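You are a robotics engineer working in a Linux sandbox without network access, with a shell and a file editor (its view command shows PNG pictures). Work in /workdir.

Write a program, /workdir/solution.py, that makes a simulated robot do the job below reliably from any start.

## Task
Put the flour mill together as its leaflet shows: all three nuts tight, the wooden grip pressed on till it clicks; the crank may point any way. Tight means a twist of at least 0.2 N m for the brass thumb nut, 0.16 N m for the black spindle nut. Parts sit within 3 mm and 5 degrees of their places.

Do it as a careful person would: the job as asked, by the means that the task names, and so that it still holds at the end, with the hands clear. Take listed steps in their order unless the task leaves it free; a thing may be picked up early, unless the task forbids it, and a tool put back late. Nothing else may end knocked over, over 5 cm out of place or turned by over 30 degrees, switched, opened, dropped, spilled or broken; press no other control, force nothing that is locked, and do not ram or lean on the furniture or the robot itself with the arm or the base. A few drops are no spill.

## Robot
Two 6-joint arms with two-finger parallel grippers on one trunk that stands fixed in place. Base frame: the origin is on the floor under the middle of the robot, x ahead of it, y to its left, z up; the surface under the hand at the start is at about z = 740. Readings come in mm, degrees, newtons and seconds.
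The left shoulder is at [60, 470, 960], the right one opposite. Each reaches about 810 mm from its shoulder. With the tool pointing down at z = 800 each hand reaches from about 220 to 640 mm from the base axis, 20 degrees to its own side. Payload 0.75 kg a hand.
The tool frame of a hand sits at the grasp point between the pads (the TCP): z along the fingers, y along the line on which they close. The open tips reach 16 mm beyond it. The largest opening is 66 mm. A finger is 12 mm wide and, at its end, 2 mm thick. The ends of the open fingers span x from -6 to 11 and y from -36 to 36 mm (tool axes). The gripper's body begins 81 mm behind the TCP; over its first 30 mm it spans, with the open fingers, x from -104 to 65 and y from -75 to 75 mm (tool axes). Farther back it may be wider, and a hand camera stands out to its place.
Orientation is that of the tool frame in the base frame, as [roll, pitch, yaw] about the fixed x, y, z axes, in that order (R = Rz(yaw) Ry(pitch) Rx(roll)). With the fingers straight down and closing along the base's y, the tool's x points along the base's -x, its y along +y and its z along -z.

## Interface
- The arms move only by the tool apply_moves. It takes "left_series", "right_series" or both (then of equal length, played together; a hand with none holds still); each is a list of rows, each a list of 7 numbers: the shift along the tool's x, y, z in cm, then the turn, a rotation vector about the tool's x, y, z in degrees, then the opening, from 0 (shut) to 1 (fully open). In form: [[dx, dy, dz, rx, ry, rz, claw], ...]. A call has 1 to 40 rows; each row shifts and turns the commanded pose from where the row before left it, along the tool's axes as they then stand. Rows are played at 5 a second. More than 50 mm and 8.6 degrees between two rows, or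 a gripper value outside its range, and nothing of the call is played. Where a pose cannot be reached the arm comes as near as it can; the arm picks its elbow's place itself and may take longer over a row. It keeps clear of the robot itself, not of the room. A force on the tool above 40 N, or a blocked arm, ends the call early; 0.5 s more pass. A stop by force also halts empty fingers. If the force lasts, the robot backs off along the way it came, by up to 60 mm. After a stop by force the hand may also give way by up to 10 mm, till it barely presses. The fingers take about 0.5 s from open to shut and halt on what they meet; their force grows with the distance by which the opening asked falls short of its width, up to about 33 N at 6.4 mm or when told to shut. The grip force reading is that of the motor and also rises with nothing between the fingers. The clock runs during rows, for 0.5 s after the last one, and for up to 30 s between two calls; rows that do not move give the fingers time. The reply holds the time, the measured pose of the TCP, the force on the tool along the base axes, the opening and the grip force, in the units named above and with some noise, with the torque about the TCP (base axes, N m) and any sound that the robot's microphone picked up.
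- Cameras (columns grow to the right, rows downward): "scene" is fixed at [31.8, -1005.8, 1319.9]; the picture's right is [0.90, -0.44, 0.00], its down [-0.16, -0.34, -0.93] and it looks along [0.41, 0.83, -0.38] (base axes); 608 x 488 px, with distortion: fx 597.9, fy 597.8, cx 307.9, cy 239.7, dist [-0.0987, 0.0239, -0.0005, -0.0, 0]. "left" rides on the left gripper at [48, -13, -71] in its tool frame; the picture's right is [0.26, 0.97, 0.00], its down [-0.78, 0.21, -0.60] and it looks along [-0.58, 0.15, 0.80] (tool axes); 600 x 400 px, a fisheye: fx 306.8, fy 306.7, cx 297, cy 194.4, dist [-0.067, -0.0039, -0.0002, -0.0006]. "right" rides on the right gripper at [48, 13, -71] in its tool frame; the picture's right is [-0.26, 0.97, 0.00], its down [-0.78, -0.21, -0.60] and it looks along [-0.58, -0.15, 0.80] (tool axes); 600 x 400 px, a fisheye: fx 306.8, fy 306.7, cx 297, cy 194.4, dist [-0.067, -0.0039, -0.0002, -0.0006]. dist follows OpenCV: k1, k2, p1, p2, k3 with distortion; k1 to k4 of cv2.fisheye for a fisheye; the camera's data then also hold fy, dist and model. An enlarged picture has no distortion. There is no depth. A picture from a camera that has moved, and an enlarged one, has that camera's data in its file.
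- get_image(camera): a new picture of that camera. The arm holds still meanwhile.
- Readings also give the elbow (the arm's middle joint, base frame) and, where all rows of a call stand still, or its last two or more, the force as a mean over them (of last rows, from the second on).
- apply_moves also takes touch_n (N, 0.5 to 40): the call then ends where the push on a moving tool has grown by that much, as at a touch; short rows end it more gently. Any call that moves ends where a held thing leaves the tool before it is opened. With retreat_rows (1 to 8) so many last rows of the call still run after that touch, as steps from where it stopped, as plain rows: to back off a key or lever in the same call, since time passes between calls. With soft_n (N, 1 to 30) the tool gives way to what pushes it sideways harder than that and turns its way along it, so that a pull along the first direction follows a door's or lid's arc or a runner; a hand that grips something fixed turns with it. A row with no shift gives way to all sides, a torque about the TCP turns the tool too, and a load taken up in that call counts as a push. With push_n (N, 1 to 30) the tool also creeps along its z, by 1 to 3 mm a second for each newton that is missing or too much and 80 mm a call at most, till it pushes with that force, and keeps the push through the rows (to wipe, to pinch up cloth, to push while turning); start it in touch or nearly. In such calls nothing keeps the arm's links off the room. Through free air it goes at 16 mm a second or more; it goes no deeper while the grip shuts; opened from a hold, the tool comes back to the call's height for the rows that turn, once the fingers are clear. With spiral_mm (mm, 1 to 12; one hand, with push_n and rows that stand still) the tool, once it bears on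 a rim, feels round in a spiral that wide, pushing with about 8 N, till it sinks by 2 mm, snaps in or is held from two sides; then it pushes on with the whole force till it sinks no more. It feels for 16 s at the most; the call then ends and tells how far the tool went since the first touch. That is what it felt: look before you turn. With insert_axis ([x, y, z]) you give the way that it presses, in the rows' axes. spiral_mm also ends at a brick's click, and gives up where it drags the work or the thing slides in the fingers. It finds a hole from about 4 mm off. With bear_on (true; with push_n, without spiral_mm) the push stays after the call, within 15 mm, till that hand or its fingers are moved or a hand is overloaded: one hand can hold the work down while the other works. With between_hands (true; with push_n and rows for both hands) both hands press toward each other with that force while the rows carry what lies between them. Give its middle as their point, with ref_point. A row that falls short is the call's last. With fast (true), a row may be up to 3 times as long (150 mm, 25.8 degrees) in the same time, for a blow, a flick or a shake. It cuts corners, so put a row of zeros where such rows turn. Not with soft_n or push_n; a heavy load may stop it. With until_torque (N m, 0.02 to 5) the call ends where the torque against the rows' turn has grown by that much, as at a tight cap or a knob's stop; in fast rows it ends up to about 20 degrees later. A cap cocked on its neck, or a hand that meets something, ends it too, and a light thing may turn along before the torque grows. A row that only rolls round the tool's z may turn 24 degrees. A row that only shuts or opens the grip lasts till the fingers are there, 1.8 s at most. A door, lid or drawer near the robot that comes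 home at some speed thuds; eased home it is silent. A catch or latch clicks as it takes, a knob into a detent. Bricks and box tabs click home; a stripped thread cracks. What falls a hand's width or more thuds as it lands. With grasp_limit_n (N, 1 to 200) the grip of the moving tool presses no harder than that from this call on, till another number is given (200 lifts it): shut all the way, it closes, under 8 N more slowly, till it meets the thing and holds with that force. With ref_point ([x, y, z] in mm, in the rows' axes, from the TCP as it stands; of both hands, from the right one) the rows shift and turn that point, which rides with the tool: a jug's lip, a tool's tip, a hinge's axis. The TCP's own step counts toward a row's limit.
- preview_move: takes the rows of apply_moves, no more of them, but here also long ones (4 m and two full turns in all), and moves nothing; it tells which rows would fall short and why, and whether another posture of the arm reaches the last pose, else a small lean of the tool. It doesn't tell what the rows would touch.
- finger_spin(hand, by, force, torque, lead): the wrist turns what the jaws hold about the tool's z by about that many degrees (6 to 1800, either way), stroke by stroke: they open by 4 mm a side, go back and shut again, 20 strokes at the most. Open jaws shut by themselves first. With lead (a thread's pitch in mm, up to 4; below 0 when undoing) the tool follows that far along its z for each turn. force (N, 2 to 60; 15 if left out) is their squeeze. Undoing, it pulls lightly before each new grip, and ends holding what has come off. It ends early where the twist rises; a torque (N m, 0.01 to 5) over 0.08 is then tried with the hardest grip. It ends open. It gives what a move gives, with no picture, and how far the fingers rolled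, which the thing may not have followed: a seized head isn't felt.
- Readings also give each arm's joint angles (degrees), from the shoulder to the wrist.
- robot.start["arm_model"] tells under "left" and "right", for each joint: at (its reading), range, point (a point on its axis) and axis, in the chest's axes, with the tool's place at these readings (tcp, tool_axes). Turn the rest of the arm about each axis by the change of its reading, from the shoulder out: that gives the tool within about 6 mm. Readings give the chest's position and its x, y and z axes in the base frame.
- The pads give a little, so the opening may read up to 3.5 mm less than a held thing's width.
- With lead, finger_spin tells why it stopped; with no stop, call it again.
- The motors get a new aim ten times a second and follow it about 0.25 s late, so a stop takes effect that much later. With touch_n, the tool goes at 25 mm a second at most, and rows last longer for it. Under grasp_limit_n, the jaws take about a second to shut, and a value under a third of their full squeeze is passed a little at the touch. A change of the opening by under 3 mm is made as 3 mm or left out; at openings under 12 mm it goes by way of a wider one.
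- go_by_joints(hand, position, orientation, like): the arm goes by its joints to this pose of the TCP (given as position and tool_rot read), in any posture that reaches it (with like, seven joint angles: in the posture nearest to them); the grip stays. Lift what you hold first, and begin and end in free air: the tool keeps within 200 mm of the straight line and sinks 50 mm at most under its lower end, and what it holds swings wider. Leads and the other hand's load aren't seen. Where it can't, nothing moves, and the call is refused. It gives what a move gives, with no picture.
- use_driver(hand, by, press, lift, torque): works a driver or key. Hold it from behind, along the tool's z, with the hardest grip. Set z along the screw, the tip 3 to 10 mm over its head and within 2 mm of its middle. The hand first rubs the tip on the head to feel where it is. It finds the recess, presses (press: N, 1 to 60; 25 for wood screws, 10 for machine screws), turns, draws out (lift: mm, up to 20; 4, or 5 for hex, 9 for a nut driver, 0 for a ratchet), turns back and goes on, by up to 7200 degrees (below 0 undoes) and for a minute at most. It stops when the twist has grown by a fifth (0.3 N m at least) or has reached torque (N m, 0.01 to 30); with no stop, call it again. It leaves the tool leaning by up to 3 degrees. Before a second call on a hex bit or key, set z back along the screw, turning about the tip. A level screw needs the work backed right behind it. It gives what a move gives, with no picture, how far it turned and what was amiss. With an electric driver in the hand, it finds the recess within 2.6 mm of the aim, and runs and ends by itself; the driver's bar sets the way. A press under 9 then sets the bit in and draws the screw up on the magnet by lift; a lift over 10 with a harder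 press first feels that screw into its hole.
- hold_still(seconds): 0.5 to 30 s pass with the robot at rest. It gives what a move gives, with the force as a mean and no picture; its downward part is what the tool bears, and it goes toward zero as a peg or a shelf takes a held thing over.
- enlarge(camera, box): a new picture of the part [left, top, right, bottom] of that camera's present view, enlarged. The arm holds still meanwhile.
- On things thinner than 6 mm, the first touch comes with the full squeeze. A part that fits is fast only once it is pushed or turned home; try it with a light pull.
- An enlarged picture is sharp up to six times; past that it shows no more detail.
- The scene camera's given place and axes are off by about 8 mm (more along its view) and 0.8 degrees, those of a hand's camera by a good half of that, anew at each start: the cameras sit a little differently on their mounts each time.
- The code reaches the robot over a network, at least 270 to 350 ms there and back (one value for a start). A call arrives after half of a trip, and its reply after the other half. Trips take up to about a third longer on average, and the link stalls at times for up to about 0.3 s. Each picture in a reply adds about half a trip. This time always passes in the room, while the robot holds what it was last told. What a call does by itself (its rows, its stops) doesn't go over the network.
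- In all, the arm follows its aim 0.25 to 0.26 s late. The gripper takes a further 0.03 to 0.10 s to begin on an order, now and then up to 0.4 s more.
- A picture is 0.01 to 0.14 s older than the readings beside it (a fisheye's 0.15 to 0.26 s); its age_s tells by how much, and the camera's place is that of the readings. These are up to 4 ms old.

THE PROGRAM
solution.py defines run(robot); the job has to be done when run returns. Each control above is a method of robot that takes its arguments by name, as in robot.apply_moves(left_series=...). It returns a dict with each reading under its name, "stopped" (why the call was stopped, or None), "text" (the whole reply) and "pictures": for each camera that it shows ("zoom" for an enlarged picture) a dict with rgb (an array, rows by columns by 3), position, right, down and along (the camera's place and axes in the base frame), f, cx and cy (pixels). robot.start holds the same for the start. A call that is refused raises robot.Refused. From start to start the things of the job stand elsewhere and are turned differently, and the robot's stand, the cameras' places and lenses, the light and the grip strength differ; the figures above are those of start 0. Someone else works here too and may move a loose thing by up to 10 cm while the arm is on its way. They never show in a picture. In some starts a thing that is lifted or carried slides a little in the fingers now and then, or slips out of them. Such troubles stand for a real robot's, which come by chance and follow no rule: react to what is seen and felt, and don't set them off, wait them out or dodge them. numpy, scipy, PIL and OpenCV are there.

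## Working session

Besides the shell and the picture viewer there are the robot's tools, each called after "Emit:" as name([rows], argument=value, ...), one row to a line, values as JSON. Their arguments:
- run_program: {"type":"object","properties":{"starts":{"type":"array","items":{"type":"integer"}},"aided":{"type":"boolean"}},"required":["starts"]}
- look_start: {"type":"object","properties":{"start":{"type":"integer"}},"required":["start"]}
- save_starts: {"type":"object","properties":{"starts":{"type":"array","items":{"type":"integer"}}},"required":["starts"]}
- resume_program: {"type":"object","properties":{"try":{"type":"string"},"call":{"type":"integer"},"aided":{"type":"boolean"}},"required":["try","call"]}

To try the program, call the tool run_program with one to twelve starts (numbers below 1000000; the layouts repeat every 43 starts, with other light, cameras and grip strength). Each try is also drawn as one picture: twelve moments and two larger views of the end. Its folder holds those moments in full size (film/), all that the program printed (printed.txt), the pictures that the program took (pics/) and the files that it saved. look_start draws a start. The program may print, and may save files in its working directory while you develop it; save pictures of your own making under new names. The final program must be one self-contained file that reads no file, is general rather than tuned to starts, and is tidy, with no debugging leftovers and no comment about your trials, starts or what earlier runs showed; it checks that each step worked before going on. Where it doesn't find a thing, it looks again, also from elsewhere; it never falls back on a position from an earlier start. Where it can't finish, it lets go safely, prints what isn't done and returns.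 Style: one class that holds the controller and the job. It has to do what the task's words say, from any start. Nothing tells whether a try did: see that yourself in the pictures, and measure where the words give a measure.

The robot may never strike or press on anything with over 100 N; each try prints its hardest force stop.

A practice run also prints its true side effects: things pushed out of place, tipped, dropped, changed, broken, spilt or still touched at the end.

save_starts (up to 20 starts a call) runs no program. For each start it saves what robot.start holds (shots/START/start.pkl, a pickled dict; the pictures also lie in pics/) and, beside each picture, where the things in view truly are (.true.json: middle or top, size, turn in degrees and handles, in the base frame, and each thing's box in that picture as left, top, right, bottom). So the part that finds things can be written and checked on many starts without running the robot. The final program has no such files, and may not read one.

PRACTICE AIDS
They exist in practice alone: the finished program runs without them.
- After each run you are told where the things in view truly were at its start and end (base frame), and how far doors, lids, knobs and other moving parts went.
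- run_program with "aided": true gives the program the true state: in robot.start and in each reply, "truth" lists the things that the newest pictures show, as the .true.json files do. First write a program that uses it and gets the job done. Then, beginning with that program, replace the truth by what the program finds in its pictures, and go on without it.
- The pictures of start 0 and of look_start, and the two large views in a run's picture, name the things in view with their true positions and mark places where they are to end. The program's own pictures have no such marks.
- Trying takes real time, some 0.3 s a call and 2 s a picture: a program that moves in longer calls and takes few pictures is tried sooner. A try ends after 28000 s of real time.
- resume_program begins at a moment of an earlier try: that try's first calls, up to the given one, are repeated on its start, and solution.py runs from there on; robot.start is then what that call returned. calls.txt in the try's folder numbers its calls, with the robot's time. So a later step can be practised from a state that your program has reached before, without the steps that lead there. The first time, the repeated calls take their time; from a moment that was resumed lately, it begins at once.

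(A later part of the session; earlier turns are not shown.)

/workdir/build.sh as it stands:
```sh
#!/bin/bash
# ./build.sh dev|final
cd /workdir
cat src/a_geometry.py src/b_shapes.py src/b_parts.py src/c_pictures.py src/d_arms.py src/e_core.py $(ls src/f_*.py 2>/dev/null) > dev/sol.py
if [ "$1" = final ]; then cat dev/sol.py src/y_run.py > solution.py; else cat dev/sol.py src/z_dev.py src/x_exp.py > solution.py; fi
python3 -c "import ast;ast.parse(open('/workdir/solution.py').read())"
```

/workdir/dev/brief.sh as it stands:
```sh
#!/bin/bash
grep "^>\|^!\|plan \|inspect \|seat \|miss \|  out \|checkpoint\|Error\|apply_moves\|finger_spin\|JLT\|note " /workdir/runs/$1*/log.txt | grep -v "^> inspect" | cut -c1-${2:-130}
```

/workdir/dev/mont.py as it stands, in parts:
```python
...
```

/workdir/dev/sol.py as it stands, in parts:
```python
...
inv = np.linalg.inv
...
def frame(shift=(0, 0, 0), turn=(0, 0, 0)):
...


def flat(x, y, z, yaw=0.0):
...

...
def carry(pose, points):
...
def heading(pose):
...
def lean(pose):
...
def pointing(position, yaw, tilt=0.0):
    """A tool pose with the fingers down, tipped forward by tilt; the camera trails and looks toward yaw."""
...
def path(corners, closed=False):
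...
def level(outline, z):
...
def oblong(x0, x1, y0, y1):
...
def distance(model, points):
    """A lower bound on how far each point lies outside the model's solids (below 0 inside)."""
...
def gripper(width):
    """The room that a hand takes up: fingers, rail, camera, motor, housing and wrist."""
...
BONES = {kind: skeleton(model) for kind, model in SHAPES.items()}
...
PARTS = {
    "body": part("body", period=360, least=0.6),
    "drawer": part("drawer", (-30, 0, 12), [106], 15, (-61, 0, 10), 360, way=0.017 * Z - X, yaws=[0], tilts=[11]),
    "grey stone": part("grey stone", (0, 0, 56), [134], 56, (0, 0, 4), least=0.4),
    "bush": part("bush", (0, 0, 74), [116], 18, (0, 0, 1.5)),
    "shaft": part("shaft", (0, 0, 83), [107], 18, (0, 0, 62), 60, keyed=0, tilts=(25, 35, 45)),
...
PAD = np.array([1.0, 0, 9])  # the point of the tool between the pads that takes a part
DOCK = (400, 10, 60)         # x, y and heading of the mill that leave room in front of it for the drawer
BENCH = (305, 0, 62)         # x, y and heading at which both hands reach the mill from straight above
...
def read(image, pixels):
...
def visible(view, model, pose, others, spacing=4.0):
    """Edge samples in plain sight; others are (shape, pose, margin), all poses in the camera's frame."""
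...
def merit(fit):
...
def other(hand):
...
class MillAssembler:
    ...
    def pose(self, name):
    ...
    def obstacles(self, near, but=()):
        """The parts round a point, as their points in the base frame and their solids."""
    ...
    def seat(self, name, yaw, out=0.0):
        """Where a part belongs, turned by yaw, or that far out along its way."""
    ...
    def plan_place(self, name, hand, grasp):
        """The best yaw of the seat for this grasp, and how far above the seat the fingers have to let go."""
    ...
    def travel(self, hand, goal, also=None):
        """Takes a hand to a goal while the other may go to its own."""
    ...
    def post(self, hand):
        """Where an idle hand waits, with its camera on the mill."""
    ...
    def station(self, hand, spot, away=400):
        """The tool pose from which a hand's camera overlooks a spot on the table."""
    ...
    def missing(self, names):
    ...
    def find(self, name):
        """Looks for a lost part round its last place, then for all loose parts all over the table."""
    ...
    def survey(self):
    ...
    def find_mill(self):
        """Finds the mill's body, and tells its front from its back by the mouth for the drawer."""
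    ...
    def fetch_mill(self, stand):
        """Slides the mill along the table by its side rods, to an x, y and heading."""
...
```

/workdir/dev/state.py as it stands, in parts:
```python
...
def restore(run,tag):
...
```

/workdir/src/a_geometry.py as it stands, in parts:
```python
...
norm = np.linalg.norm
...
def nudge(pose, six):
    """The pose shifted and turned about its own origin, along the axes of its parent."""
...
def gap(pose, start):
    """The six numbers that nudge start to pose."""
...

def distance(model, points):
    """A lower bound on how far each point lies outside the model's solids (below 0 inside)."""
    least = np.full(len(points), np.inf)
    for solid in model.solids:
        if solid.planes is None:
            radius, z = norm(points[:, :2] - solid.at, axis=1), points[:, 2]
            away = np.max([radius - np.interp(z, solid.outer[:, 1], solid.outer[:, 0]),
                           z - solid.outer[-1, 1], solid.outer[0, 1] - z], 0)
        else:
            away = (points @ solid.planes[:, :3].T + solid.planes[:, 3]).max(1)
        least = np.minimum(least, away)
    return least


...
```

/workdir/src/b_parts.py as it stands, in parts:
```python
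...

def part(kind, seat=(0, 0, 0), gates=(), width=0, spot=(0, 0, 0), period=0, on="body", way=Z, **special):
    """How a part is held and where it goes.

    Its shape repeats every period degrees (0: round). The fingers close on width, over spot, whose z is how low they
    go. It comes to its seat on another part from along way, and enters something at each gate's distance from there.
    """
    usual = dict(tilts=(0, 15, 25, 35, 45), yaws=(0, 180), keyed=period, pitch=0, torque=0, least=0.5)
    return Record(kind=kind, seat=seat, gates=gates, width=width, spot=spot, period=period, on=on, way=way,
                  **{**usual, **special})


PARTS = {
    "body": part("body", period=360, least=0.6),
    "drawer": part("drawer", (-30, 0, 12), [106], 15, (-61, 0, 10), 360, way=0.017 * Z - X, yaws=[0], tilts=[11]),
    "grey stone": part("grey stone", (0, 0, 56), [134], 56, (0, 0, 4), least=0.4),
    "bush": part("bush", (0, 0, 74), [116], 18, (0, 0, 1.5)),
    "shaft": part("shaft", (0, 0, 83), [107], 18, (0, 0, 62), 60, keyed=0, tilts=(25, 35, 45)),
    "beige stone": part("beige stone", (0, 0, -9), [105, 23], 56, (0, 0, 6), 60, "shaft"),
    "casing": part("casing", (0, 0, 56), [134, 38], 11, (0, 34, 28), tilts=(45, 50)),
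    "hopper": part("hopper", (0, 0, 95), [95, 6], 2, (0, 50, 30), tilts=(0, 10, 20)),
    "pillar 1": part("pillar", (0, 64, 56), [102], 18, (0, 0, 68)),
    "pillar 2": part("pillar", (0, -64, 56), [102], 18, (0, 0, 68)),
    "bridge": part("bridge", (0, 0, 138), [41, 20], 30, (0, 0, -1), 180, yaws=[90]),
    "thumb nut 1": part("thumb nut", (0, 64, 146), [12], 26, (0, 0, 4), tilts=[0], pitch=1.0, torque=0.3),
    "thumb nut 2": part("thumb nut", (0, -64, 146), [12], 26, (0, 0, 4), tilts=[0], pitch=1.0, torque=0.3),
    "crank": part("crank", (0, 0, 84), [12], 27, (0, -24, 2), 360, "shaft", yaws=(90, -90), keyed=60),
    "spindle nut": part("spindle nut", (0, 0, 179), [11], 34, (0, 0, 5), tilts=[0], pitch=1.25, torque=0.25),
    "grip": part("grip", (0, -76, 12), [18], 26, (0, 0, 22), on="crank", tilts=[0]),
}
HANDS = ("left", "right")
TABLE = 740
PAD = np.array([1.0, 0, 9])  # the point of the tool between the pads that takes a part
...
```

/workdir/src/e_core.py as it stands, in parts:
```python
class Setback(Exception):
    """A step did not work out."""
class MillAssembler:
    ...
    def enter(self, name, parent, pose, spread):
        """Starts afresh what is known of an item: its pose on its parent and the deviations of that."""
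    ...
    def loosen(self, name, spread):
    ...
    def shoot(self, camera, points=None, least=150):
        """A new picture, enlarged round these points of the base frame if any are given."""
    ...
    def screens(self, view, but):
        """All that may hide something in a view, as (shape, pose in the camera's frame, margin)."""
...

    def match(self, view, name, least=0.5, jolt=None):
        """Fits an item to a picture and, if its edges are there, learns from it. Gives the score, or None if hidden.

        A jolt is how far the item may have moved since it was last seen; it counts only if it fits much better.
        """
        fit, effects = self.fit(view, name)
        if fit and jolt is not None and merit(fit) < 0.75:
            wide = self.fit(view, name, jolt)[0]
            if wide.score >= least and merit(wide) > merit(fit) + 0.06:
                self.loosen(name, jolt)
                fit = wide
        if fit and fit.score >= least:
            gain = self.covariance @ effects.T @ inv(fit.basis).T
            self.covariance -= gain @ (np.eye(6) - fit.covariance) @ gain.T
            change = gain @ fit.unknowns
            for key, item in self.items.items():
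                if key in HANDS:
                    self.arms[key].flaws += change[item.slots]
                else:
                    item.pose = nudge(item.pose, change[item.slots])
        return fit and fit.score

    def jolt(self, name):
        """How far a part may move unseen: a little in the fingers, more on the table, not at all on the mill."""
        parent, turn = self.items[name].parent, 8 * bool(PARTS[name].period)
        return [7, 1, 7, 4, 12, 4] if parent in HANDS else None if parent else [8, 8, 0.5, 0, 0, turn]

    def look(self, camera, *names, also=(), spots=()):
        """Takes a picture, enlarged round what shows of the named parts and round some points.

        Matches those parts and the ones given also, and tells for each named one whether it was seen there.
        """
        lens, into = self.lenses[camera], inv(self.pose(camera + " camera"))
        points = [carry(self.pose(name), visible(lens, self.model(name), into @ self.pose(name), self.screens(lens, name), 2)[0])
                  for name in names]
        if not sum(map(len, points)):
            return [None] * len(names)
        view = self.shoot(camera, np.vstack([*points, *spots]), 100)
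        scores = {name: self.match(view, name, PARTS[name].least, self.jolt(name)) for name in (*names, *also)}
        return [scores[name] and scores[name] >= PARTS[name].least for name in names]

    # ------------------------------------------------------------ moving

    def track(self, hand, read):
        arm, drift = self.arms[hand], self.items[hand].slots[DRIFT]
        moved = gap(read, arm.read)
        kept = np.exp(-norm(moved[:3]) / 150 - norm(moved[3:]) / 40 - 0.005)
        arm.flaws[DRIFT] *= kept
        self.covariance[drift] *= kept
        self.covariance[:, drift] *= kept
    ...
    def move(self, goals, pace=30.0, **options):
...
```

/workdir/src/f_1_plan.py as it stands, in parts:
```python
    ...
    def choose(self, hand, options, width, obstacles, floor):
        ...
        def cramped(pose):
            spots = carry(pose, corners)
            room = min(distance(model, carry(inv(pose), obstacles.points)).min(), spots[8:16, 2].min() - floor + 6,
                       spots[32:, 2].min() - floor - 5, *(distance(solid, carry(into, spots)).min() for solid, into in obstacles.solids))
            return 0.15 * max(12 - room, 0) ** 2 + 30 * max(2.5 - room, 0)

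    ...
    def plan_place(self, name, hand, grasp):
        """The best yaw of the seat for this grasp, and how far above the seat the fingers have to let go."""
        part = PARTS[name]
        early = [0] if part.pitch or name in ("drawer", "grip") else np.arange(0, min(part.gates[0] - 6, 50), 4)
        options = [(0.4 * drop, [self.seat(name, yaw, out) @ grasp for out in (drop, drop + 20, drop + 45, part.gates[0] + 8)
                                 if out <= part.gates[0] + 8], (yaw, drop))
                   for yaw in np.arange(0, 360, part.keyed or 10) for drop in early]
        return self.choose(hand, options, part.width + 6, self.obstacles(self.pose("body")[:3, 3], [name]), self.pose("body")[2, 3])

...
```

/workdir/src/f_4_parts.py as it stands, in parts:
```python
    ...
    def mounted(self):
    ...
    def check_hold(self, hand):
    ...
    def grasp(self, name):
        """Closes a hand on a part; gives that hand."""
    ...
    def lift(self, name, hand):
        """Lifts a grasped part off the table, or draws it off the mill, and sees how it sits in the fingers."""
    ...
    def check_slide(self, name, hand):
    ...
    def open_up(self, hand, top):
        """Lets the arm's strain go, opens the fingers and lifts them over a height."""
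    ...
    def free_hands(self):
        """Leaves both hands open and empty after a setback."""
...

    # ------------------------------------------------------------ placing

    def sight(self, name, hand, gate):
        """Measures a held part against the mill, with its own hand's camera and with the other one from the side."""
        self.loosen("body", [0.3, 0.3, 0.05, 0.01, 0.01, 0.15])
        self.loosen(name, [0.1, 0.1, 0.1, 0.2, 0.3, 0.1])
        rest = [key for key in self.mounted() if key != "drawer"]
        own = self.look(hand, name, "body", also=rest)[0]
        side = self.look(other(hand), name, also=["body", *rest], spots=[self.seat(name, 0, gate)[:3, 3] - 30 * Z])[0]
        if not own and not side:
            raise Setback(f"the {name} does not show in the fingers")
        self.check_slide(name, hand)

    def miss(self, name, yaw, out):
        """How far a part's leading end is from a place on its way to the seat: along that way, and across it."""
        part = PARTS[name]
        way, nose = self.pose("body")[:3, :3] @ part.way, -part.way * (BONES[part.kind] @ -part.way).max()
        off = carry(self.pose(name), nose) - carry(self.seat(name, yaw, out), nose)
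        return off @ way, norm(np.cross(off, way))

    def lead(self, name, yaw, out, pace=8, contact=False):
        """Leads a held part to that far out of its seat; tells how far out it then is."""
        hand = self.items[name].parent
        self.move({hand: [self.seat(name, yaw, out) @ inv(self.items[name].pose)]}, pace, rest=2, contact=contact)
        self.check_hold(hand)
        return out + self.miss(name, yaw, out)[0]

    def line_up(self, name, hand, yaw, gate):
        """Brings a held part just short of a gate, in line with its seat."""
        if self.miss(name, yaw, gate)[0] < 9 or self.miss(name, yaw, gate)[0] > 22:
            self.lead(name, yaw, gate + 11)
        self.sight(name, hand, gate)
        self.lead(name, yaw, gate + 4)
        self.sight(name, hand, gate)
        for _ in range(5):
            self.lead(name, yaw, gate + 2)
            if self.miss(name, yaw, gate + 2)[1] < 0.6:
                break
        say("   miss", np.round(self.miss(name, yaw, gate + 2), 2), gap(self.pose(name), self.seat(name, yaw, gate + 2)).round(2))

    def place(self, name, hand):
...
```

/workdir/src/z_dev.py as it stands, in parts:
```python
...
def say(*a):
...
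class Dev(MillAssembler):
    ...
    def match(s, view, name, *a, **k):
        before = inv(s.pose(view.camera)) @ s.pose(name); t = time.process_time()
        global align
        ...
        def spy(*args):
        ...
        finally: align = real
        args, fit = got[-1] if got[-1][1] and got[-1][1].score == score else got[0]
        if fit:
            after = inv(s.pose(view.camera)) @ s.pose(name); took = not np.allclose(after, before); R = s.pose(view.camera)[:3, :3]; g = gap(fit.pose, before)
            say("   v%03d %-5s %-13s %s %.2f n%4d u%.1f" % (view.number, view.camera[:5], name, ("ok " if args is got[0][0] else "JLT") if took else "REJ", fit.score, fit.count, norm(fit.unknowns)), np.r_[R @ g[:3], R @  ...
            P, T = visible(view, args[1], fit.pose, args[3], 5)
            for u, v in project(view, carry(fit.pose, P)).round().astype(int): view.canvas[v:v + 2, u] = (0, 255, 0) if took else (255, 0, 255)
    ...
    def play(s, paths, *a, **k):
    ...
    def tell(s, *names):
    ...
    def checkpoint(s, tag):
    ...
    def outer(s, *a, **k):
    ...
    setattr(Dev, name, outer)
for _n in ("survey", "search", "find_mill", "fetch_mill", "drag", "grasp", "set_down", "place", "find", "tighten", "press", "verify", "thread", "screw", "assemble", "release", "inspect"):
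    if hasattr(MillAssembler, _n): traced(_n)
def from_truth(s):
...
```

```bash
cd /workdir && cat dev/replay.py dev/state.py; python3 - <<'E'
import re,glob,numpy as np
rows=[]
for f in glob.glob('runs/026_start*/log.txt'):
    t=open(f).read().split('> find #')[0]
    for m in re.finditer(r'v\d+ (\w+) +body +(ok |JLT|REJ) ([\d.]+) n *(\d+) u([\d.]+)',t): rows.append((m[2],float(m[3]),int(m[4]),float(m[5])))
for lo,hi in ((0,60),(60,120),(120,250),(250,500),(500,2000)):
    r=[x for x in rows if lo<=x[2]<hi]
    print(lo,hi,len(r),{k:sum(x[0]==k for x in r) for k in ('ok ','JLT','REJ')},np.percentile([x[1] for x in r],[10,50,90]),np.percentile([x[3] for x in r],[10,50,90]))
E
```

```text
import sys,pickle,os,glob,json,numpy as np,cv2
sys.path.insert(0,'/workdir/dev')
np.set_printoptions(precision=2, suppress=True, linewidth=220)
NAMES={'red mill body':'body','flour drawer':'drawer','grey millstone':'grey stone','brass bush':'bush','drive shaft':'shaft','beige millstone':'beige stone','wooden stone casing':'casing','copper hopper':'hopper','black pillar':'pillar','red bridge bar':'bridge','mill crank':'crank','brass thumb nut':'thumb nut','black spindle nut':'spindle nut','wooden crank grip':'grip'}
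def rgb(f): return cv2.imread(f)[...,::-1].copy()
class Run:
    """calls, fits and pictures (1-based view numbers) of a dev run"""
    class Refused(Exception): pass
    def __init__(s,run):
        s.dir=d=f'/workdir/runs/{run}'; s.calls,s.fits=pickle.load(open(d+'/tap.pkl','rb'))
        files=sorted(glob.glob(d+'/pics/*.png'),key=lambda f:int(os.path.basename(f).split('_')[0]))
        s.start=s.calls[0][2]; s.shots=[None]; files=[f for f in files if not os.path.basename(f).startswith('000_')]
        for c,p in s.start['pictures'].items(): p['rgb']=rgb(f'{d}/pics/000_{c}.png')
        for k,(name,kw,r) in enumerate(s.calls[1:],1):
            for c,p in r['pictures'].items(): p['file']=files[len(s.shots)-1]; p['camera']=kw['camera']; p['call']=k; s.shots.append(p)
        s.k=0
    def picture(s,n): return dict(s.shots[n],rgb=rgb(s.shots[n]['file']))
    def __getattr__(s,name):
        def call(**kw):
            s.k+=1; n,_,r=s.calls[s.k]; assert n==name,(s.k,n,name)
            return dict(r,pictures={c:dict(p,rgb=rgb(p['file'])) for c,p in r['pictures'].items()})
        return call
def truth(start):
    import sol
    out=[]
    for t in json.load(open(f'/workdir/shots/{start%43}/pics/000_scene.true.json'))['things']:
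        if t['name'] in NAMES:
            n=NAMES[t['name']]; T=sol.flat(*t['centre'][:2],t['foot_top_z'][0],t['yaw']+90)
            out.append((n,T@sol.flat(2,38,0) if n=='crank' else T))
    return out
def sheet(ims,out,cols=3):
    h=max(i.shape[0] for i in ims); w=max(i.shape[1] for i in ims)
    W=np.zeros((h*((len(ims)+cols-1)//cols),w*cols,3),'u1')
    for k,i in enumerate(ims): W[k//cols*h:k//cols*h+i.shape[0],k%cols*w:k%cols*w+i.shape[1]]=i
    cv2.imwrite(out,W[...,::-1])
import sys; sys.path.insert(0,'/workdir/dev')
from replay import *; from sol import *
def restore(run,tag):
    d=pickle.load(open(f'/workdir/runs/{run}/state_{tag}.pkl','rb')); s=MillAssembler.__new__(MillAssembler); s.__dict__.update(d); return s
0 60 12 {'ok ': 4, 'JLT': 5, 'REJ': 3} [0.384 0.68  0.7  ] [0.41 0.9  2.37]
60 120 13 {'ok ': 10, 'JLT': 2, 'REJ': 1} [0.636 0.8   0.938] [0.62 1.9  2.7 ]
120 250 47 {'ok ': 40, 'JLT': 5, 'REJ': 2} [0.66 0.84 0.92] [0.8 1.3 2.1]
250 500 65 {'ok ': 60, 'JLT': 3, 'REJ': 2} [0.754 0.84  0.88 ] [0.8  1.3  2.86]
500 2000 129 {'ok ': 129, 'JLT': 0, 'REJ': 0} [0.768 0.82  0.87 ] [0.88 1.5  2.62]
```

```bash
cd /workdir && cat > /tmp/t3.py <<'E'
import sys; sys.path.insert(0,'/workdir/dev')
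from state import *
import sol
s=restore('026_start1','beigestone')
name='casing'; part=PARTS[name]
obst=s.obstacles(s.pose('body')[:3,3],[name])
for w in (17,):
  model=gripper(w); corners=np.vstack([k.corners for k in model.solids])
  for tilt in (35,45,50,55,60):
    for zs in (28,33):
      rise=(16-PAD[2])*np.cos(np.radians(tilt))+6*np.sin(np.radians(tilt))
      g=pointing(np.array([0,34,zs])+rise*Z,0,tilt)@frame(-PAD)
      for yaw in (260,):
        out=[]
        for d in (4,8,12,16,20,24,28,32,40,50,60,70,80,90,100,120):
            P=s.seat(name,yaw,d)@g; sp=carry(P,corners)
            out.append(min(distance(model,carry(inv(P),obst.points)).min(),*(distance(k,carry(i,sp)).min() for k,i in obst.solids)))
        print(w,tilt,zs,yaw,np.round(out,1))
E
timeout 100 python3 /tmp/t3.py; python3 dev/mont.py /tmp/m.png 3 0.9 runs/026_start1/v07[2-7].jpg
```

```text
17 35 28 260 [-5.9 -5.9 -5.9 -5.7 -3.9 -3.9 -3.8 -2.8 -1.5  0.1  3.3  6.5  9.8 13.  14.5 21. ]
17 35 33 260 [-5.9 -5.9 -4.7 -4.1 -3.6 -3.8 -2.6 -2.5 -0.7  1.7  4.9  8.2 11.4 14.5 14.5 21. ]
17 45 28 260 [-4.6 -3.   0.7  0.9  1.1  0.7  0.9  1.   1.2  3.   4.5  7.3 10.1 12.9 13.7 20.9]
17 45 33 260 [-2.   0.9  1.1  0.7  0.9  1.1  0.6  1.2  2.2  3.8  5.9  8.7 11.5 13.7 13.7 20.9]
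17 50 28 260 [-4.6 -3.1  0.9  2.7  2.7  3.   2.7  2.7  3.   3.8  5.1  7.7 10.2 12.7 13.7 20.9]
17 50 33 260 [-2.1  1.8  2.8  3.   2.7  2.7  3.   2.3  3.1  4.5  6.4  8.9 11.5 13.7 13.7 20.9]
17 55 28 260 [-4.6 -3.2  0.8  3.6  4.3  4.5  4.5  4.3  3.9  4.7  6.1  8.1 10.3 12.6 14.1 21. ]
17 55 33 260 [-2.2  1.8  4.2  4.5  4.5  4.3  4.5  4.5  3.8  5.8  6.9  9.2 11.5 13.7 14.1 21. ]
17 60 28 260 [-4.5 -3.2  0.8  4.1  5.7  5.7  5.7  5.7  5.7  5.3  6.5  8.5 10.5 12.4 14.5 21. ]
17 60 33 260 [-2.2  1.8  4.6  5.7  5.7  5.7  5.7  5.7  5.6  5.7  6.7  9.5 11.5 13.4 14.5 21. ]
```

View /tmp/m.png

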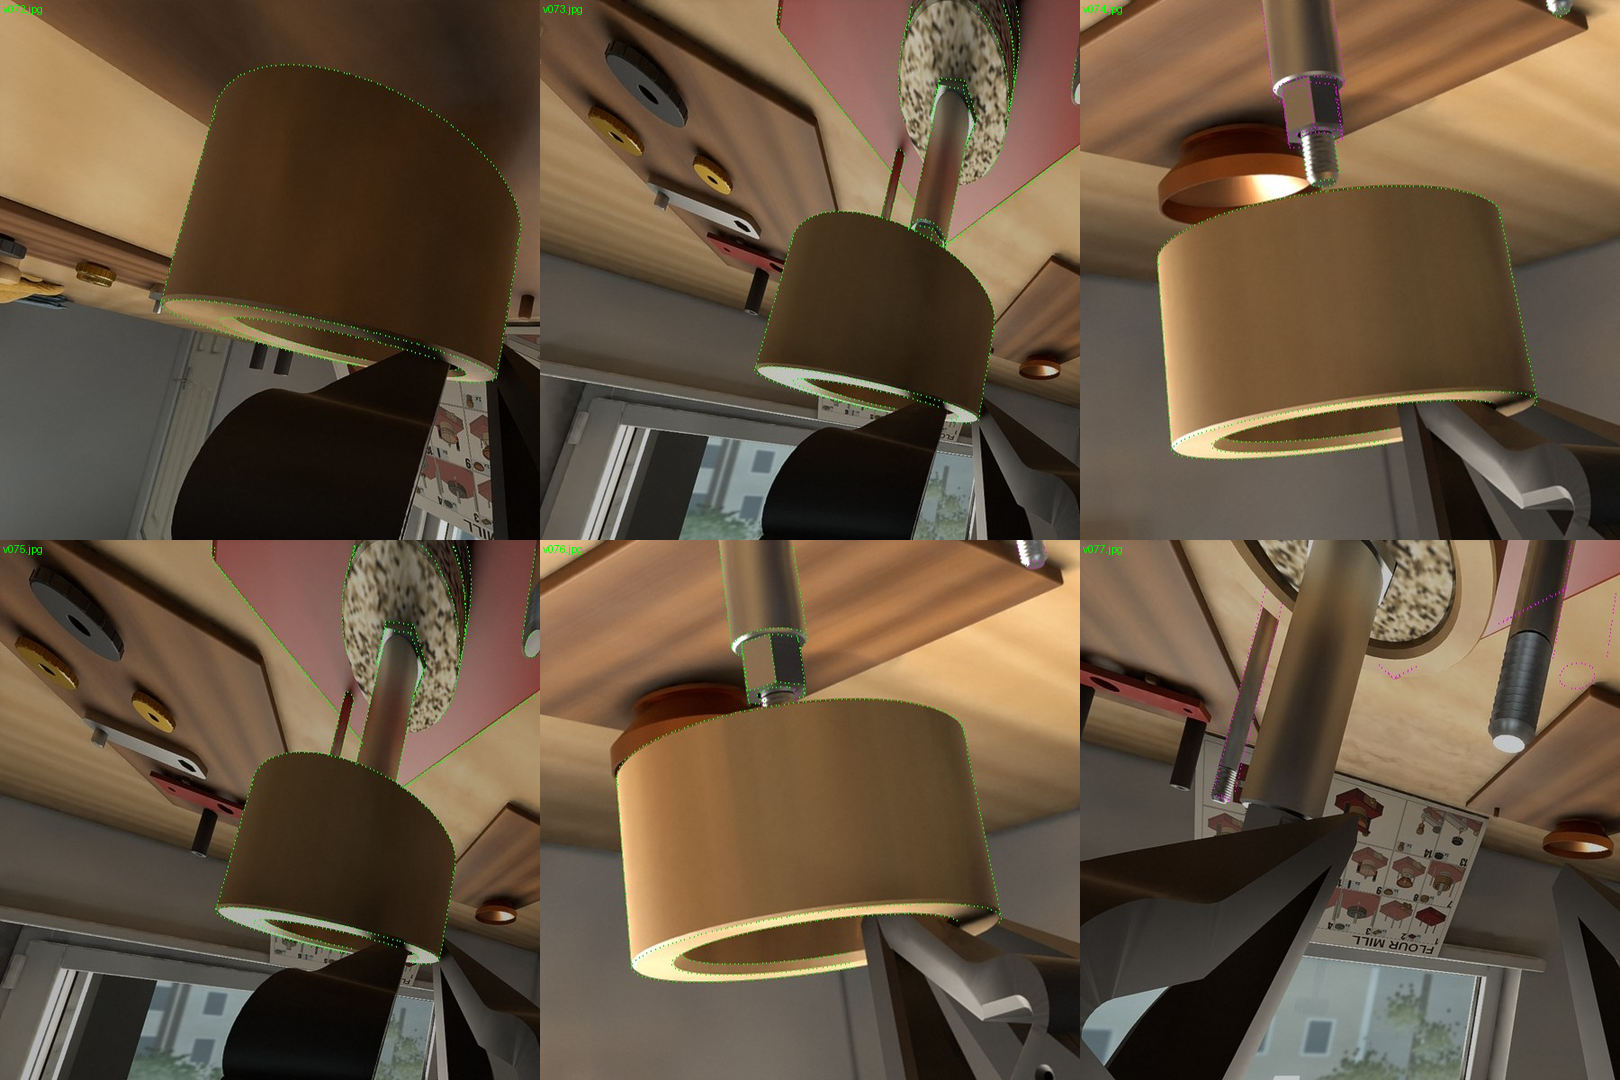

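```bash
cd /workdir
python3 - <<'E'
import re
def sub(f,a,b,n=1):
    t=open(f).read(); assert t.count(a)>=1,(f,a); open(f,'w').write(t.replace(a,b) if n==0 else t.replace(a,b,n))
# hollow distance
sub('src/a_geometry.py','''def distance(model, points):
    """A lower bound on how far each point lies outside the model's solids (below 0 inside)."""''','''def distance(model, points, hollow=False):
    """A lower bound on how far each point lies outside the model's solids (below 0 inside); bores count if hollow."""''')
sub('src/a_geometry.py','''                           z - solid.outer[-1, 1], solid.outer[0, 1] - z], 0)
''','''                           z - solid.outer[-1, 1], solid.outer[0, 1] - z], 0)
            if hollow:
                away = np.maximum(away, 0.5 * (np.interp(z, solid.bore[:, 1], solid.bore[:, 0]) - radius))
''')
sub('src/f_1_plan.py','*(distance(solid, carry(into, spots)).min() for solid, into in obstacles.solids))','\n                       *(distance(solid, carry(into, spots), True).min() for solid, into in obstacles.solids))')
sub('src/f_1_plan.py','spots[32:, 2].min() - floor - 5, \n','spots[32:, 2].min() - floor - 5,\n')
sub('src/f_1_plan.py','''        early = [0] if part.pitch or name in ("drawer", "grip") else np.arange(0, min(part.gates[0] - 6, 50), 4)
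''','')
sub('src/f_1_plan.py','for drop in early]','for drop in range(0, part.drop + 1, 4)]')
t=open('src/b_parts.py').read()
a=t.index('def part('); b=t.index('HANDS =')
t=t[:a]+'''def part(kind, seat=(0, 0, 0), gates=(), width=0, spot=(0, 0, 0), period=0, on="body", way=Z, **special):
    """How a part is held and where it goes.

    Its shape repeats every period degrees (0: round). The fingers close on width, over spot, whose z is how low they
    go. It comes to its seat on another part from along way, and enters something at each gate's distance from there.
    Where the fingers have no room it may slide home by itself, from as high as drop.
    """
    usual = dict(tilts=(0, 15, 25, 35, 45), yaws=(0, 180), keyed=period, drop=0, pitch=0, torque=0, least=0.5)
    return Record(kind=kind, seat=seat, gates=gates, width=width, spot=spot, period=period, on=on, way=way,
                  **{**usual, **special})


PARTS = {
    "body": part("body", period=360, least=0.6),
    "drawer": part("drawer", (-30, 0, 12), [106], 15, (-61, 0, 10), 360, way=0.017 * Z - X, yaws=[0], tilts=[11]),
    "grey stone": part("grey stone", (0, 0, 56), [134], 56, (0, 0, 4), drop=48, least=0.4),
    "bush": part("bush", (0, 0, 74), [116], 18, (0, 0, 1.5), drop=48),
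    "shaft": part("shaft", (0, 0, 83), [107], 18, (0, 0, 62), 60, keyed=0, tilts=(25, 35, 45), drop=48),
    "beige stone": part("beige stone", (0, 0, -9), [105, 23], 56, (0, 0, 6), 60, "shaft", drop=32),
    "casing": part("casing", (0, 0, 56), [134, 38], 11, (0, 34, 29), tilts=(45, 50, 55), drop=24),
    "hopper": part("hopper", (0, 0, 95), [95, 6], 2, (0, 50, 30), tilts=(0, 10, 20)),
    "pillar 1": part("pillar", (0, 64, 56), [102], 18, (0, 0, 68), drop=48),
    "pillar 2": part("pillar", (0, -64, 56), [102], 18, (0, 0, 68), drop=48),
    "bridge": part("bridge", (0, 0, 138), [41, 20], 30, (0, 0, -1), 180, yaws=[90]),
    "thumb nut 1": part("thumb nut", (0, 64, 146), [12], 26, (0, 0, 4), tilts=[0], pitch=1.0, torque=0.3),
    "thumb nut 2": part("thumb nut", (0, -64, 146), [12], 26, (0, 0, 4), tilts=[0], pitch=1.0, torque=0.3),
    "crank": part("crank", (0, 0, 84), [12], 27, (0, -24, 2), 360, "shaft", yaws=(90, -90), keyed=60),
    "spindle nut": part("spindle nut", (0, 0, 179), [11], 34, (0, 0, 5), tilts=[0], pitch=1.25, torque=0.25),
    "grip": part("grip", (0, -76, 12), [18], 26, (0, 0, 22), on="crank", tilts=[0]),
}
'''+t[b:]
open('src/b_parts.py','w').write(t)

t=open('src/e_core.py').read()
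a=t.index('    def look(self'); b=t.index('    # ------------------------------------------------------------ moving')
t=t[:a]+'''    def look(self, camera, name, framed=(), also=(), spots=()):
        """Takes a picture, enlarged round what shows of a part, of the framed ones and round some points.

        Matches all these parts and the ones given also; tells whether the first, which alone may have moved, was seen.
        """
        lens, into = self.lenses[camera], inv(self.pose(camera + " camera"))
        points = [carry(self.pose(key), visible(lens, self.model(key), into @ self.pose(key), self.screens(lens, key), 2)[0])
                  for key in (name, *framed)]
        if not sum(map(len, points)):
            return False
        view = self.shoot(camera, np.vstack([*points, *spots]), 100)
        seen = self.match(view, name, self.jolt(name))
        for key in (*framed, *also):
            self.match(view, key)
        return seen

'''+t[b:]
a=t.index('    def match(self'); b=t.index('    def jolt(self')
t=t[:a]+'''    def match(self, view, name, jolt=None):
        """Fits an item to a picture and, if its edges are there, learns from it; tells whether they were.

        A jolt is how far the item may have moved since it was last seen; it counts only if it fits much better.
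        """
        (fit, effects), least = self.fit(view, name), PARTS[name].least if name in PARTS else 0.5
        if not fit or name == "body" and fit.count < 60:
            return False
        if jolt is not None and merit(fit) < 0.75:
            wide = self.fit(view, name, jolt)[0]
            if wide.score >= least and merit(wide) > merit(fit) + 0.06 and (name != "body" or wide.count > 400):
                self.loosen(name, jolt)
                fit = wide
        if fit.score >= least:
            gain = self.covariance @ effects.T @ inv(fit.basis).T
            self.covariance -= gain @ (np.eye(6) - fit.covariance) @ gain.T
            change = gain @ fit.unknowns
            for key, item in self.items.items():
                if key in HANDS:
                    self.arms[key].flaws += change[item.slots]
                else:
                    item.pose = nudge(item.pose, change[item.slots])
        return fit.score >= least

'''+t[b:]
open('src/e_core.py','w').write(t)
for f in ('src/f_3_drag.py','src/f_4_parts.py'):
    t=open(f).read(); t=re.sub(r'(self\.look\([^\n]*?\))\[0\]',r'\1',t); open(f,'w').write(t)
t=open('src/z_dev.py').read()
t=t.replace('''        args, fit = got[-1] if got[-1][1] and got[-1][1].score == score else got[0]
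''','''        after = inv(s.pose(view.camera)) @ s.pose(name)
        args, fit = min(got, key=lambda g: norm(gap(g[1].pose, after)) if g[1] else 0) if score else got[0]
''')
open('src/z_dev.py','w').write(t)
E
grep -n "self.look(\|self.match(" src/*.py | cut -c1-170
```

```text
src/e_core.py:138:        seen = self.match(view, name, self.jolt(name))
src/e_core.py:140:            self.match(view, key)
src/f_2_find.py:73:                self.look(hand, "body")
src/f_2_find.py:110:            self.match(view, "body")
src/f_3_drag.py:35:            if not self.look(hand, "body"):
src/f_3_drag.py:55:            self.look(hand, "body")
src/f_4_parts.py:27:            if not self.look(hand, name) and name not in self.mounted():
src/f_4_parts.py:53:        if not self.look(hand, name):
src/f_4_parts.py:104:        own = self.look(hand, name, "body", also=rest)
src/f_4_parts.py:105:        side = self.look(other(hand), name, also=["body", *rest], spots=[self.seat(name, 0, gate)[:3, 3] - 30 * Z])
src/f_4_parts.py:169:            self.match(views[-1], "body")
src/f_4_parts.py:181:            self.match(view, name, part.least)
```

```bash
cd /workdir && python3 - <<'E'
t=open('src/f_4_parts.py').read()
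a=t.index('    # ------------------------------------------------------------ placing')
t=t[:a]+'''    # ------------------------------------------------------------ placing

    def sight(self, name, hand, gate):
        """Measures a held part against the mill, with its own hand's camera and with the other one from the side."""
        self.loosen("body", [0.2, 0.2, 0.05, 0.01, 0.01, 0.05])
        self.loosen(name, [0.1, 0.1, 0.1, 0.2, 0.3, 0.1])
        rest = [key for key in self.mounted() if key != "drawer"]
        own = self.look(hand, name, ["body"], rest)
        side = self.look(other(hand), name, [], ["body", *rest], [self.seat(name, 0, gate)[:3, 3] - 30 * Z])
        if not own and not side:
            raise Setback(f"the {name} does not show in the fingers")
        self.check_slide(name, hand)

    def miss(self, name, yaw, out):
        """How far a part's leading end is from a place on its way to the seat: along that way, and across it."""
        part = PARTS[name]
        way, nose = self.pose("body")[:3, :3] @ part.way, -part.way * (BONES[part.kind] @ -part.way).max()
        off = carry(self.pose(name), nose) - carry(self.seat(name, yaw, out), nose)
        return off @ way, norm(np.cross(off, way))

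    def lag(self, name, yaw):
        """How far out of its seat the hindmost point of a part's leading end is."""
        part, bones = PARTS[name], BONES[PARTS[name].kind]
        front = bones[bones @ part.way < (bones @ part.way).min() + 5]
        return ((carry(inv(self.seat(name, yaw)) @ self.pose(name), front) - front) @ part.way).max()

    def lead(self, name, yaw, out, pace=8, contact=False):
        """Leads a held part to that far out of its seat; tells how far out it then is."""
        hand = self.items[name].parent
        self.move({hand: [self.seat(name, yaw, out) @ inv(self.items[name].pose)]}, pace, rest=2, contact=contact)
        self.check_hold(hand)
        return out + self.miss(name, yaw, out)[0]

    def stir(self, name, yaw, out, size):
        """Bears on a held part while it circles and rocks a little, so that it may find its way."""
        hand, way = self.items[name].parent, PARTS[name].way
        angles = np.linspace(0, 4 * np.pi, 20)[1:]
        self.play({hand: [self.seat(name, yaw + 2.5 * size * np.sin(1.5 * angle), out)
                          @ frame(size * np.sin(angle / 4) * carry(frame(turn=np.degrees(angle) * way), Y))
                          @ inv(self.items[name].pose) for angle in angles]}, contact=True)
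        self.check_hold(hand)

    def line_up(self, name, hand, yaw, gate):
        """Brings a held part just short of a gate, in line with its seat."""
        if not 9 < self.miss(name, yaw, gate)[0] < 22:
            self.lead(name, yaw, gate + 11)
        self.sight(name, hand, gate)
        self.lead(name, yaw, gate + 4)
        self.sight(name, hand, gate)
        for _ in range(5):
            self.lead(name, yaw, gate + 2)
            if self.miss(name, yaw, gate + 2)[1] < 0.6:
                break
        say("   miss", np.round(self.miss(name, yaw, gate + 2), 2), gap(self.pose(name), self.seat(name, yaw, gate + 2)).round(2))

    def pass_gate(self, name, hand, yaw, gate):
        inside_by = max(gate - 8, -2)
        for attempt in range(4):
            self.line_up(name, hand, yaw, gate)
            self.lead(name, yaw, inside_by, 4, True)
            for size in (1 + 0.6 * attempt, 0):
                self.look(hand, name)
                say("   gate", gate, "lag %.1f" % self.lag(name, yaw))
                if self.lag(name, yaw) < max(gate - 3, 3):
                    return
                if size:
                    self.stir(name, yaw, inside_by, size)
        raise Setback(f"the {name} does not go on")

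    def present(self, name, hand):
        """Takes a held part to the start of its way in; gives the yaw of its seat and where to let go."""
        self.look(other(hand), "body")
        yaw, drop = self.plan_place(name, hand, inv(self.items[name].pose))[1]
        self.travel(hand, self.seat(name, yaw, PARTS[name].gates[0] + 16) @ inv(self.items[name].pose))
        return yaw, drop

    def leave(self, name, hand, yaw):
        """Lets a part go on the mill and takes the hand away."""
        part = PARTS[name]
        self.enter(name, part.on, flat(*part.seat, yaw), [0.6, 0.6, 0.7, 0.4, 0.4, 3 * bool(part.period)])
        self.open_up(hand, max(self.bones(key)[:, 2].max() for key in ("body", *self.mounted())))
        self.travel(hand, self.post(hand))

    def place(self, name, hand):
        """Takes a held part to its seat and lets go; gives how far out of its seat it may be at most."""
        yaw, drop = self.present(name, hand)
        for gate in PARTS[name].gates:
            if gate > drop:
                self.pass_gate(name, hand, yaw, gate)
        for _ in range(4):
            out = self.lead(name, yaw, drop or -2, 8, True)
            say("   out", out)
            if drop or out < 0.8:
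                break
        self.leave(name, hand, yaw)
        return max(out, 0) + 4

    def inspect(self, name, most):
        """How far out of its seat, up to the most given, both hands' cameras show a part; None if they don't show it."""
        part, item, views = PARTS[name], self.items[name], []
        seated, way = item.pose, self.pose(part.on)[:3, :3] @ part.way
        self.loosen("body", [0.3, 0.3, 0.05, 0.01, 0.01, 0.1])
        for hand in HANDS:
            ends = [self.bones(name) + out * way for out in (0, most)]
            views.append(self.shoot(hand, np.vstack([*ends, carry(self.pose("body"), level(oblong(-40, 40, -64, 64), 56))])))
            self.match(views[-1], "body", self.jolt("body"))

        def score(out, jolt):
            item.pose = nudge(seated, np.r_[out * part.way, 0, 0, 0])
            fits = [fit for fit in (self.fit(view, name, jolt)[0] for view in views) if fit and fit.count]
            return np.average([merit(fit) for fit in fits], weights=[fit.count ** 0.5 for fit in fits]) if fits else 0

        cocked = np.array([2, 2, 2, 5, 5, 5 * bool(part.period)])
        cases = [(score(out, 0), out, 0 * cocked) for out in np.arange(0, most + 2, 2.5)]
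        if max(case[0] for case in cases) < 0.7:
            cases += [(score(out, cocked) - 0.1, out, cocked) for out in np.arange(2, most + 5, 7)]
        say("   inspect", name, np.round([case[0] for case in cases], 2))
        best, out, jolt = max(cases, key=lambda case: case[0])
        item.pose = nudge(seated, np.r_[out * part.way, 0, 0, 0])
        if best < part.least:
            return None
        self.loosen(name, jolt)
        for view in views:
            self.match(view, name)
        say("   seat", name, (item.pose[:3, 3] - part.seat).round(2), "lean %.1f yaw %.1f" % (lean(item.pose), heading(item.pose)))
        return max((item.pose[:3, 3] - part.seat) @ part.way, 0.6 * lean(item.pose))
'''
open('src/f_4_parts.py','w').write(t)
t=open('src/z_dev.py').read()
t=t.replace('"grasp", "set_down", "place",','"grasp", "set_down", "place", "pass_gate",')
open('src/z_dev.py','w').write(t)
E
sed -i 's/inspect \\|/inspect \\|gate \\|/' dev/brief.sh
cat > src/f_6_job.py <<'E'

    # ------------------------------------------------------------ the job

    def mount(self, name):
        """Puts one part on the mill, trying anew after each setback."""
        for _ in range(6):
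            try:
                if self.missing([name]):
                    raise SystemError("lost " + name)
                    self.find(name)
                hand = self.grasp(name)
                if not self.arms[hand].taken.on_mill:
                    self.places[name] = self.arms[hand].taken.pose
                self.lift(name, hand)
                out = self.inspect(name, self.place(name, hand))
                if out is None:
                    self.enter(name, None, self.pose(name), [0] * 6)
                    self.items[name].lost = True
                elif out < 2.5:
                    return
            except Setback as setback:
                say(f"note {setback}")
                self.free_hands()
        raise Setback(f"the {name} could not be put in its place")
E
cat > src/x_exp.py <<'E'
def experiment(s):
    if not s.resumed:
        if "truth" in s.robot.start: from_truth(s)
        s.move({h: [s.station(h, np.array((550, g * 40)))] for h, g in zip(HANDS, (1, -1))})
        for h in HANDS:
            v = s.shoot(h, carry(s.pose(h), [(0, -50, 16), (0, 50, 16), (0, 0, -20)])); s.match(v, h + " fingers")
        s.find_mill()
        if "truth" not in s.robot.start: s.survey()
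        s.fetch_mill(DOCK); s.tell("body"); s.checkpoint("body")
    for n in list(PARTS)[1:]:
        if n in s.mounted(): continue
        if PARTS[n].pitch: break
        s.mount(n); s.tell(n, "body")
        if n == "drawer": s.fetch_mill(BENCH); s.tell(n, "body")
        s.checkpoint(n)
    hand = s.grasp(n); s.lift(n, hand); yaw, _ = s.present(n, hand); s.line_up(n, hand, yaw, 12)
    s.yaw = yaw; s.checkpoint("over " + n)
E
./build.sh dev && echo "/workdir/runs/026_start2/state_pillar2.pkl 337" > resume.txt
```

```text
(no output)
```

Emit:
resume_program(try="026_start2", call=337, aided=true)

```text
start 2: the program ran to its end; ended at 757 s after 64 calls; force stops 0; side effects: mill nut is still touched; picture: runs/027_start2/film.png
truly, at the start (base frame, mm): red mill body middle [536.0, -5.0, 835.0], turned -95.0 degrees; flour drawer middle [500.0, -155.0, 767.0], turned -90.0 degrees; grey millstone middle [431.0, 208.0, 759.0], turned -96.0 degrees; brass bush middle [525.0, 328.0, 754.0], turned -96.0 degrees; drive shaft middle [643.0, 169.0, 798.0], turned -96.0 degrees; beige millstone middle [443.0, 317.0, 760.0], turned -96.0 degrees; wooden stone casing middle [540.0, 193.0, 771.0], turned -96.0 degrees; copper hopper middle [629.0, 298.0, 770.0], turned -96.0 degrees; black pillar middle [677.0, -180.0, 791.0], turned -90.0 degrees; black pillar middle [677.0, -280.0, 791.0], turned -90.0 degrees; red bridge bar middle [620.0, -230.0, 762.0], turned -90.0 degrees; mill crank middle [558.0, -278.0, 765.0], turned -90.0 degrees; brass thumb nut middle [500.0, -235.0, 757.0], turned -90.0 degrees; brass thumb nut middle [500.0, -305.0, 757.0], turned -90.0 degrees; black spindle nut middle [440.0, -235.0, 758.0], turned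 -90.0 degrees; wooden crank grip middle [440.0, -305.0, 770.0], turned -90.0 degrees
truly, at the end (base frame, mm): red mill body middle [304.0, -2.0, 835.0], turned -28.0 degrees; flour drawer middle [288.0, -29.0, 768.0], turned -28.0 degrees; grey millstone middle [304.0, -3.0, 804.0], turned -119.0 degrees; brass bush middle [304.0, -2.0, 817.0], turned -139.0 degrees; drive shaft middle [304.0, -2.0, 870.0], turned -124.0 degrees; beige millstone middle [304.0, -2.0, 823.0], turned -61.0 degrees; wooden stone casing middle [304.0, -2.0, 816.0], turned -154.0 degrees; copper hopper middle [304.0, -3.0, 854.0], turned -164.0 degrees; black pillar middle [248.0, 28.0, 836.0], turned -47.0 degrees; black pillar middle [360.0, -32.0, 836.0], turned 33.0 degrees; red bridge bar middle [304.0, -2.0, 881.0], turned -28.0 degrees; mill crank middle [558.0, -278.0, 765.0], turned -90.0 degrees; brass thumb nut middle [248.0, 27.0, 904.0], turned -55.0 degrees; brass thumb nut middle [500.0, -305.0, 757.0], turned -90.0 degrees; black spindle nut middle [440.0, -235.0, 758.0], turned -90.0 degrees; wooden crank grip middle [440.0, -305.0, 770.0], turned -90.0 degrees
```

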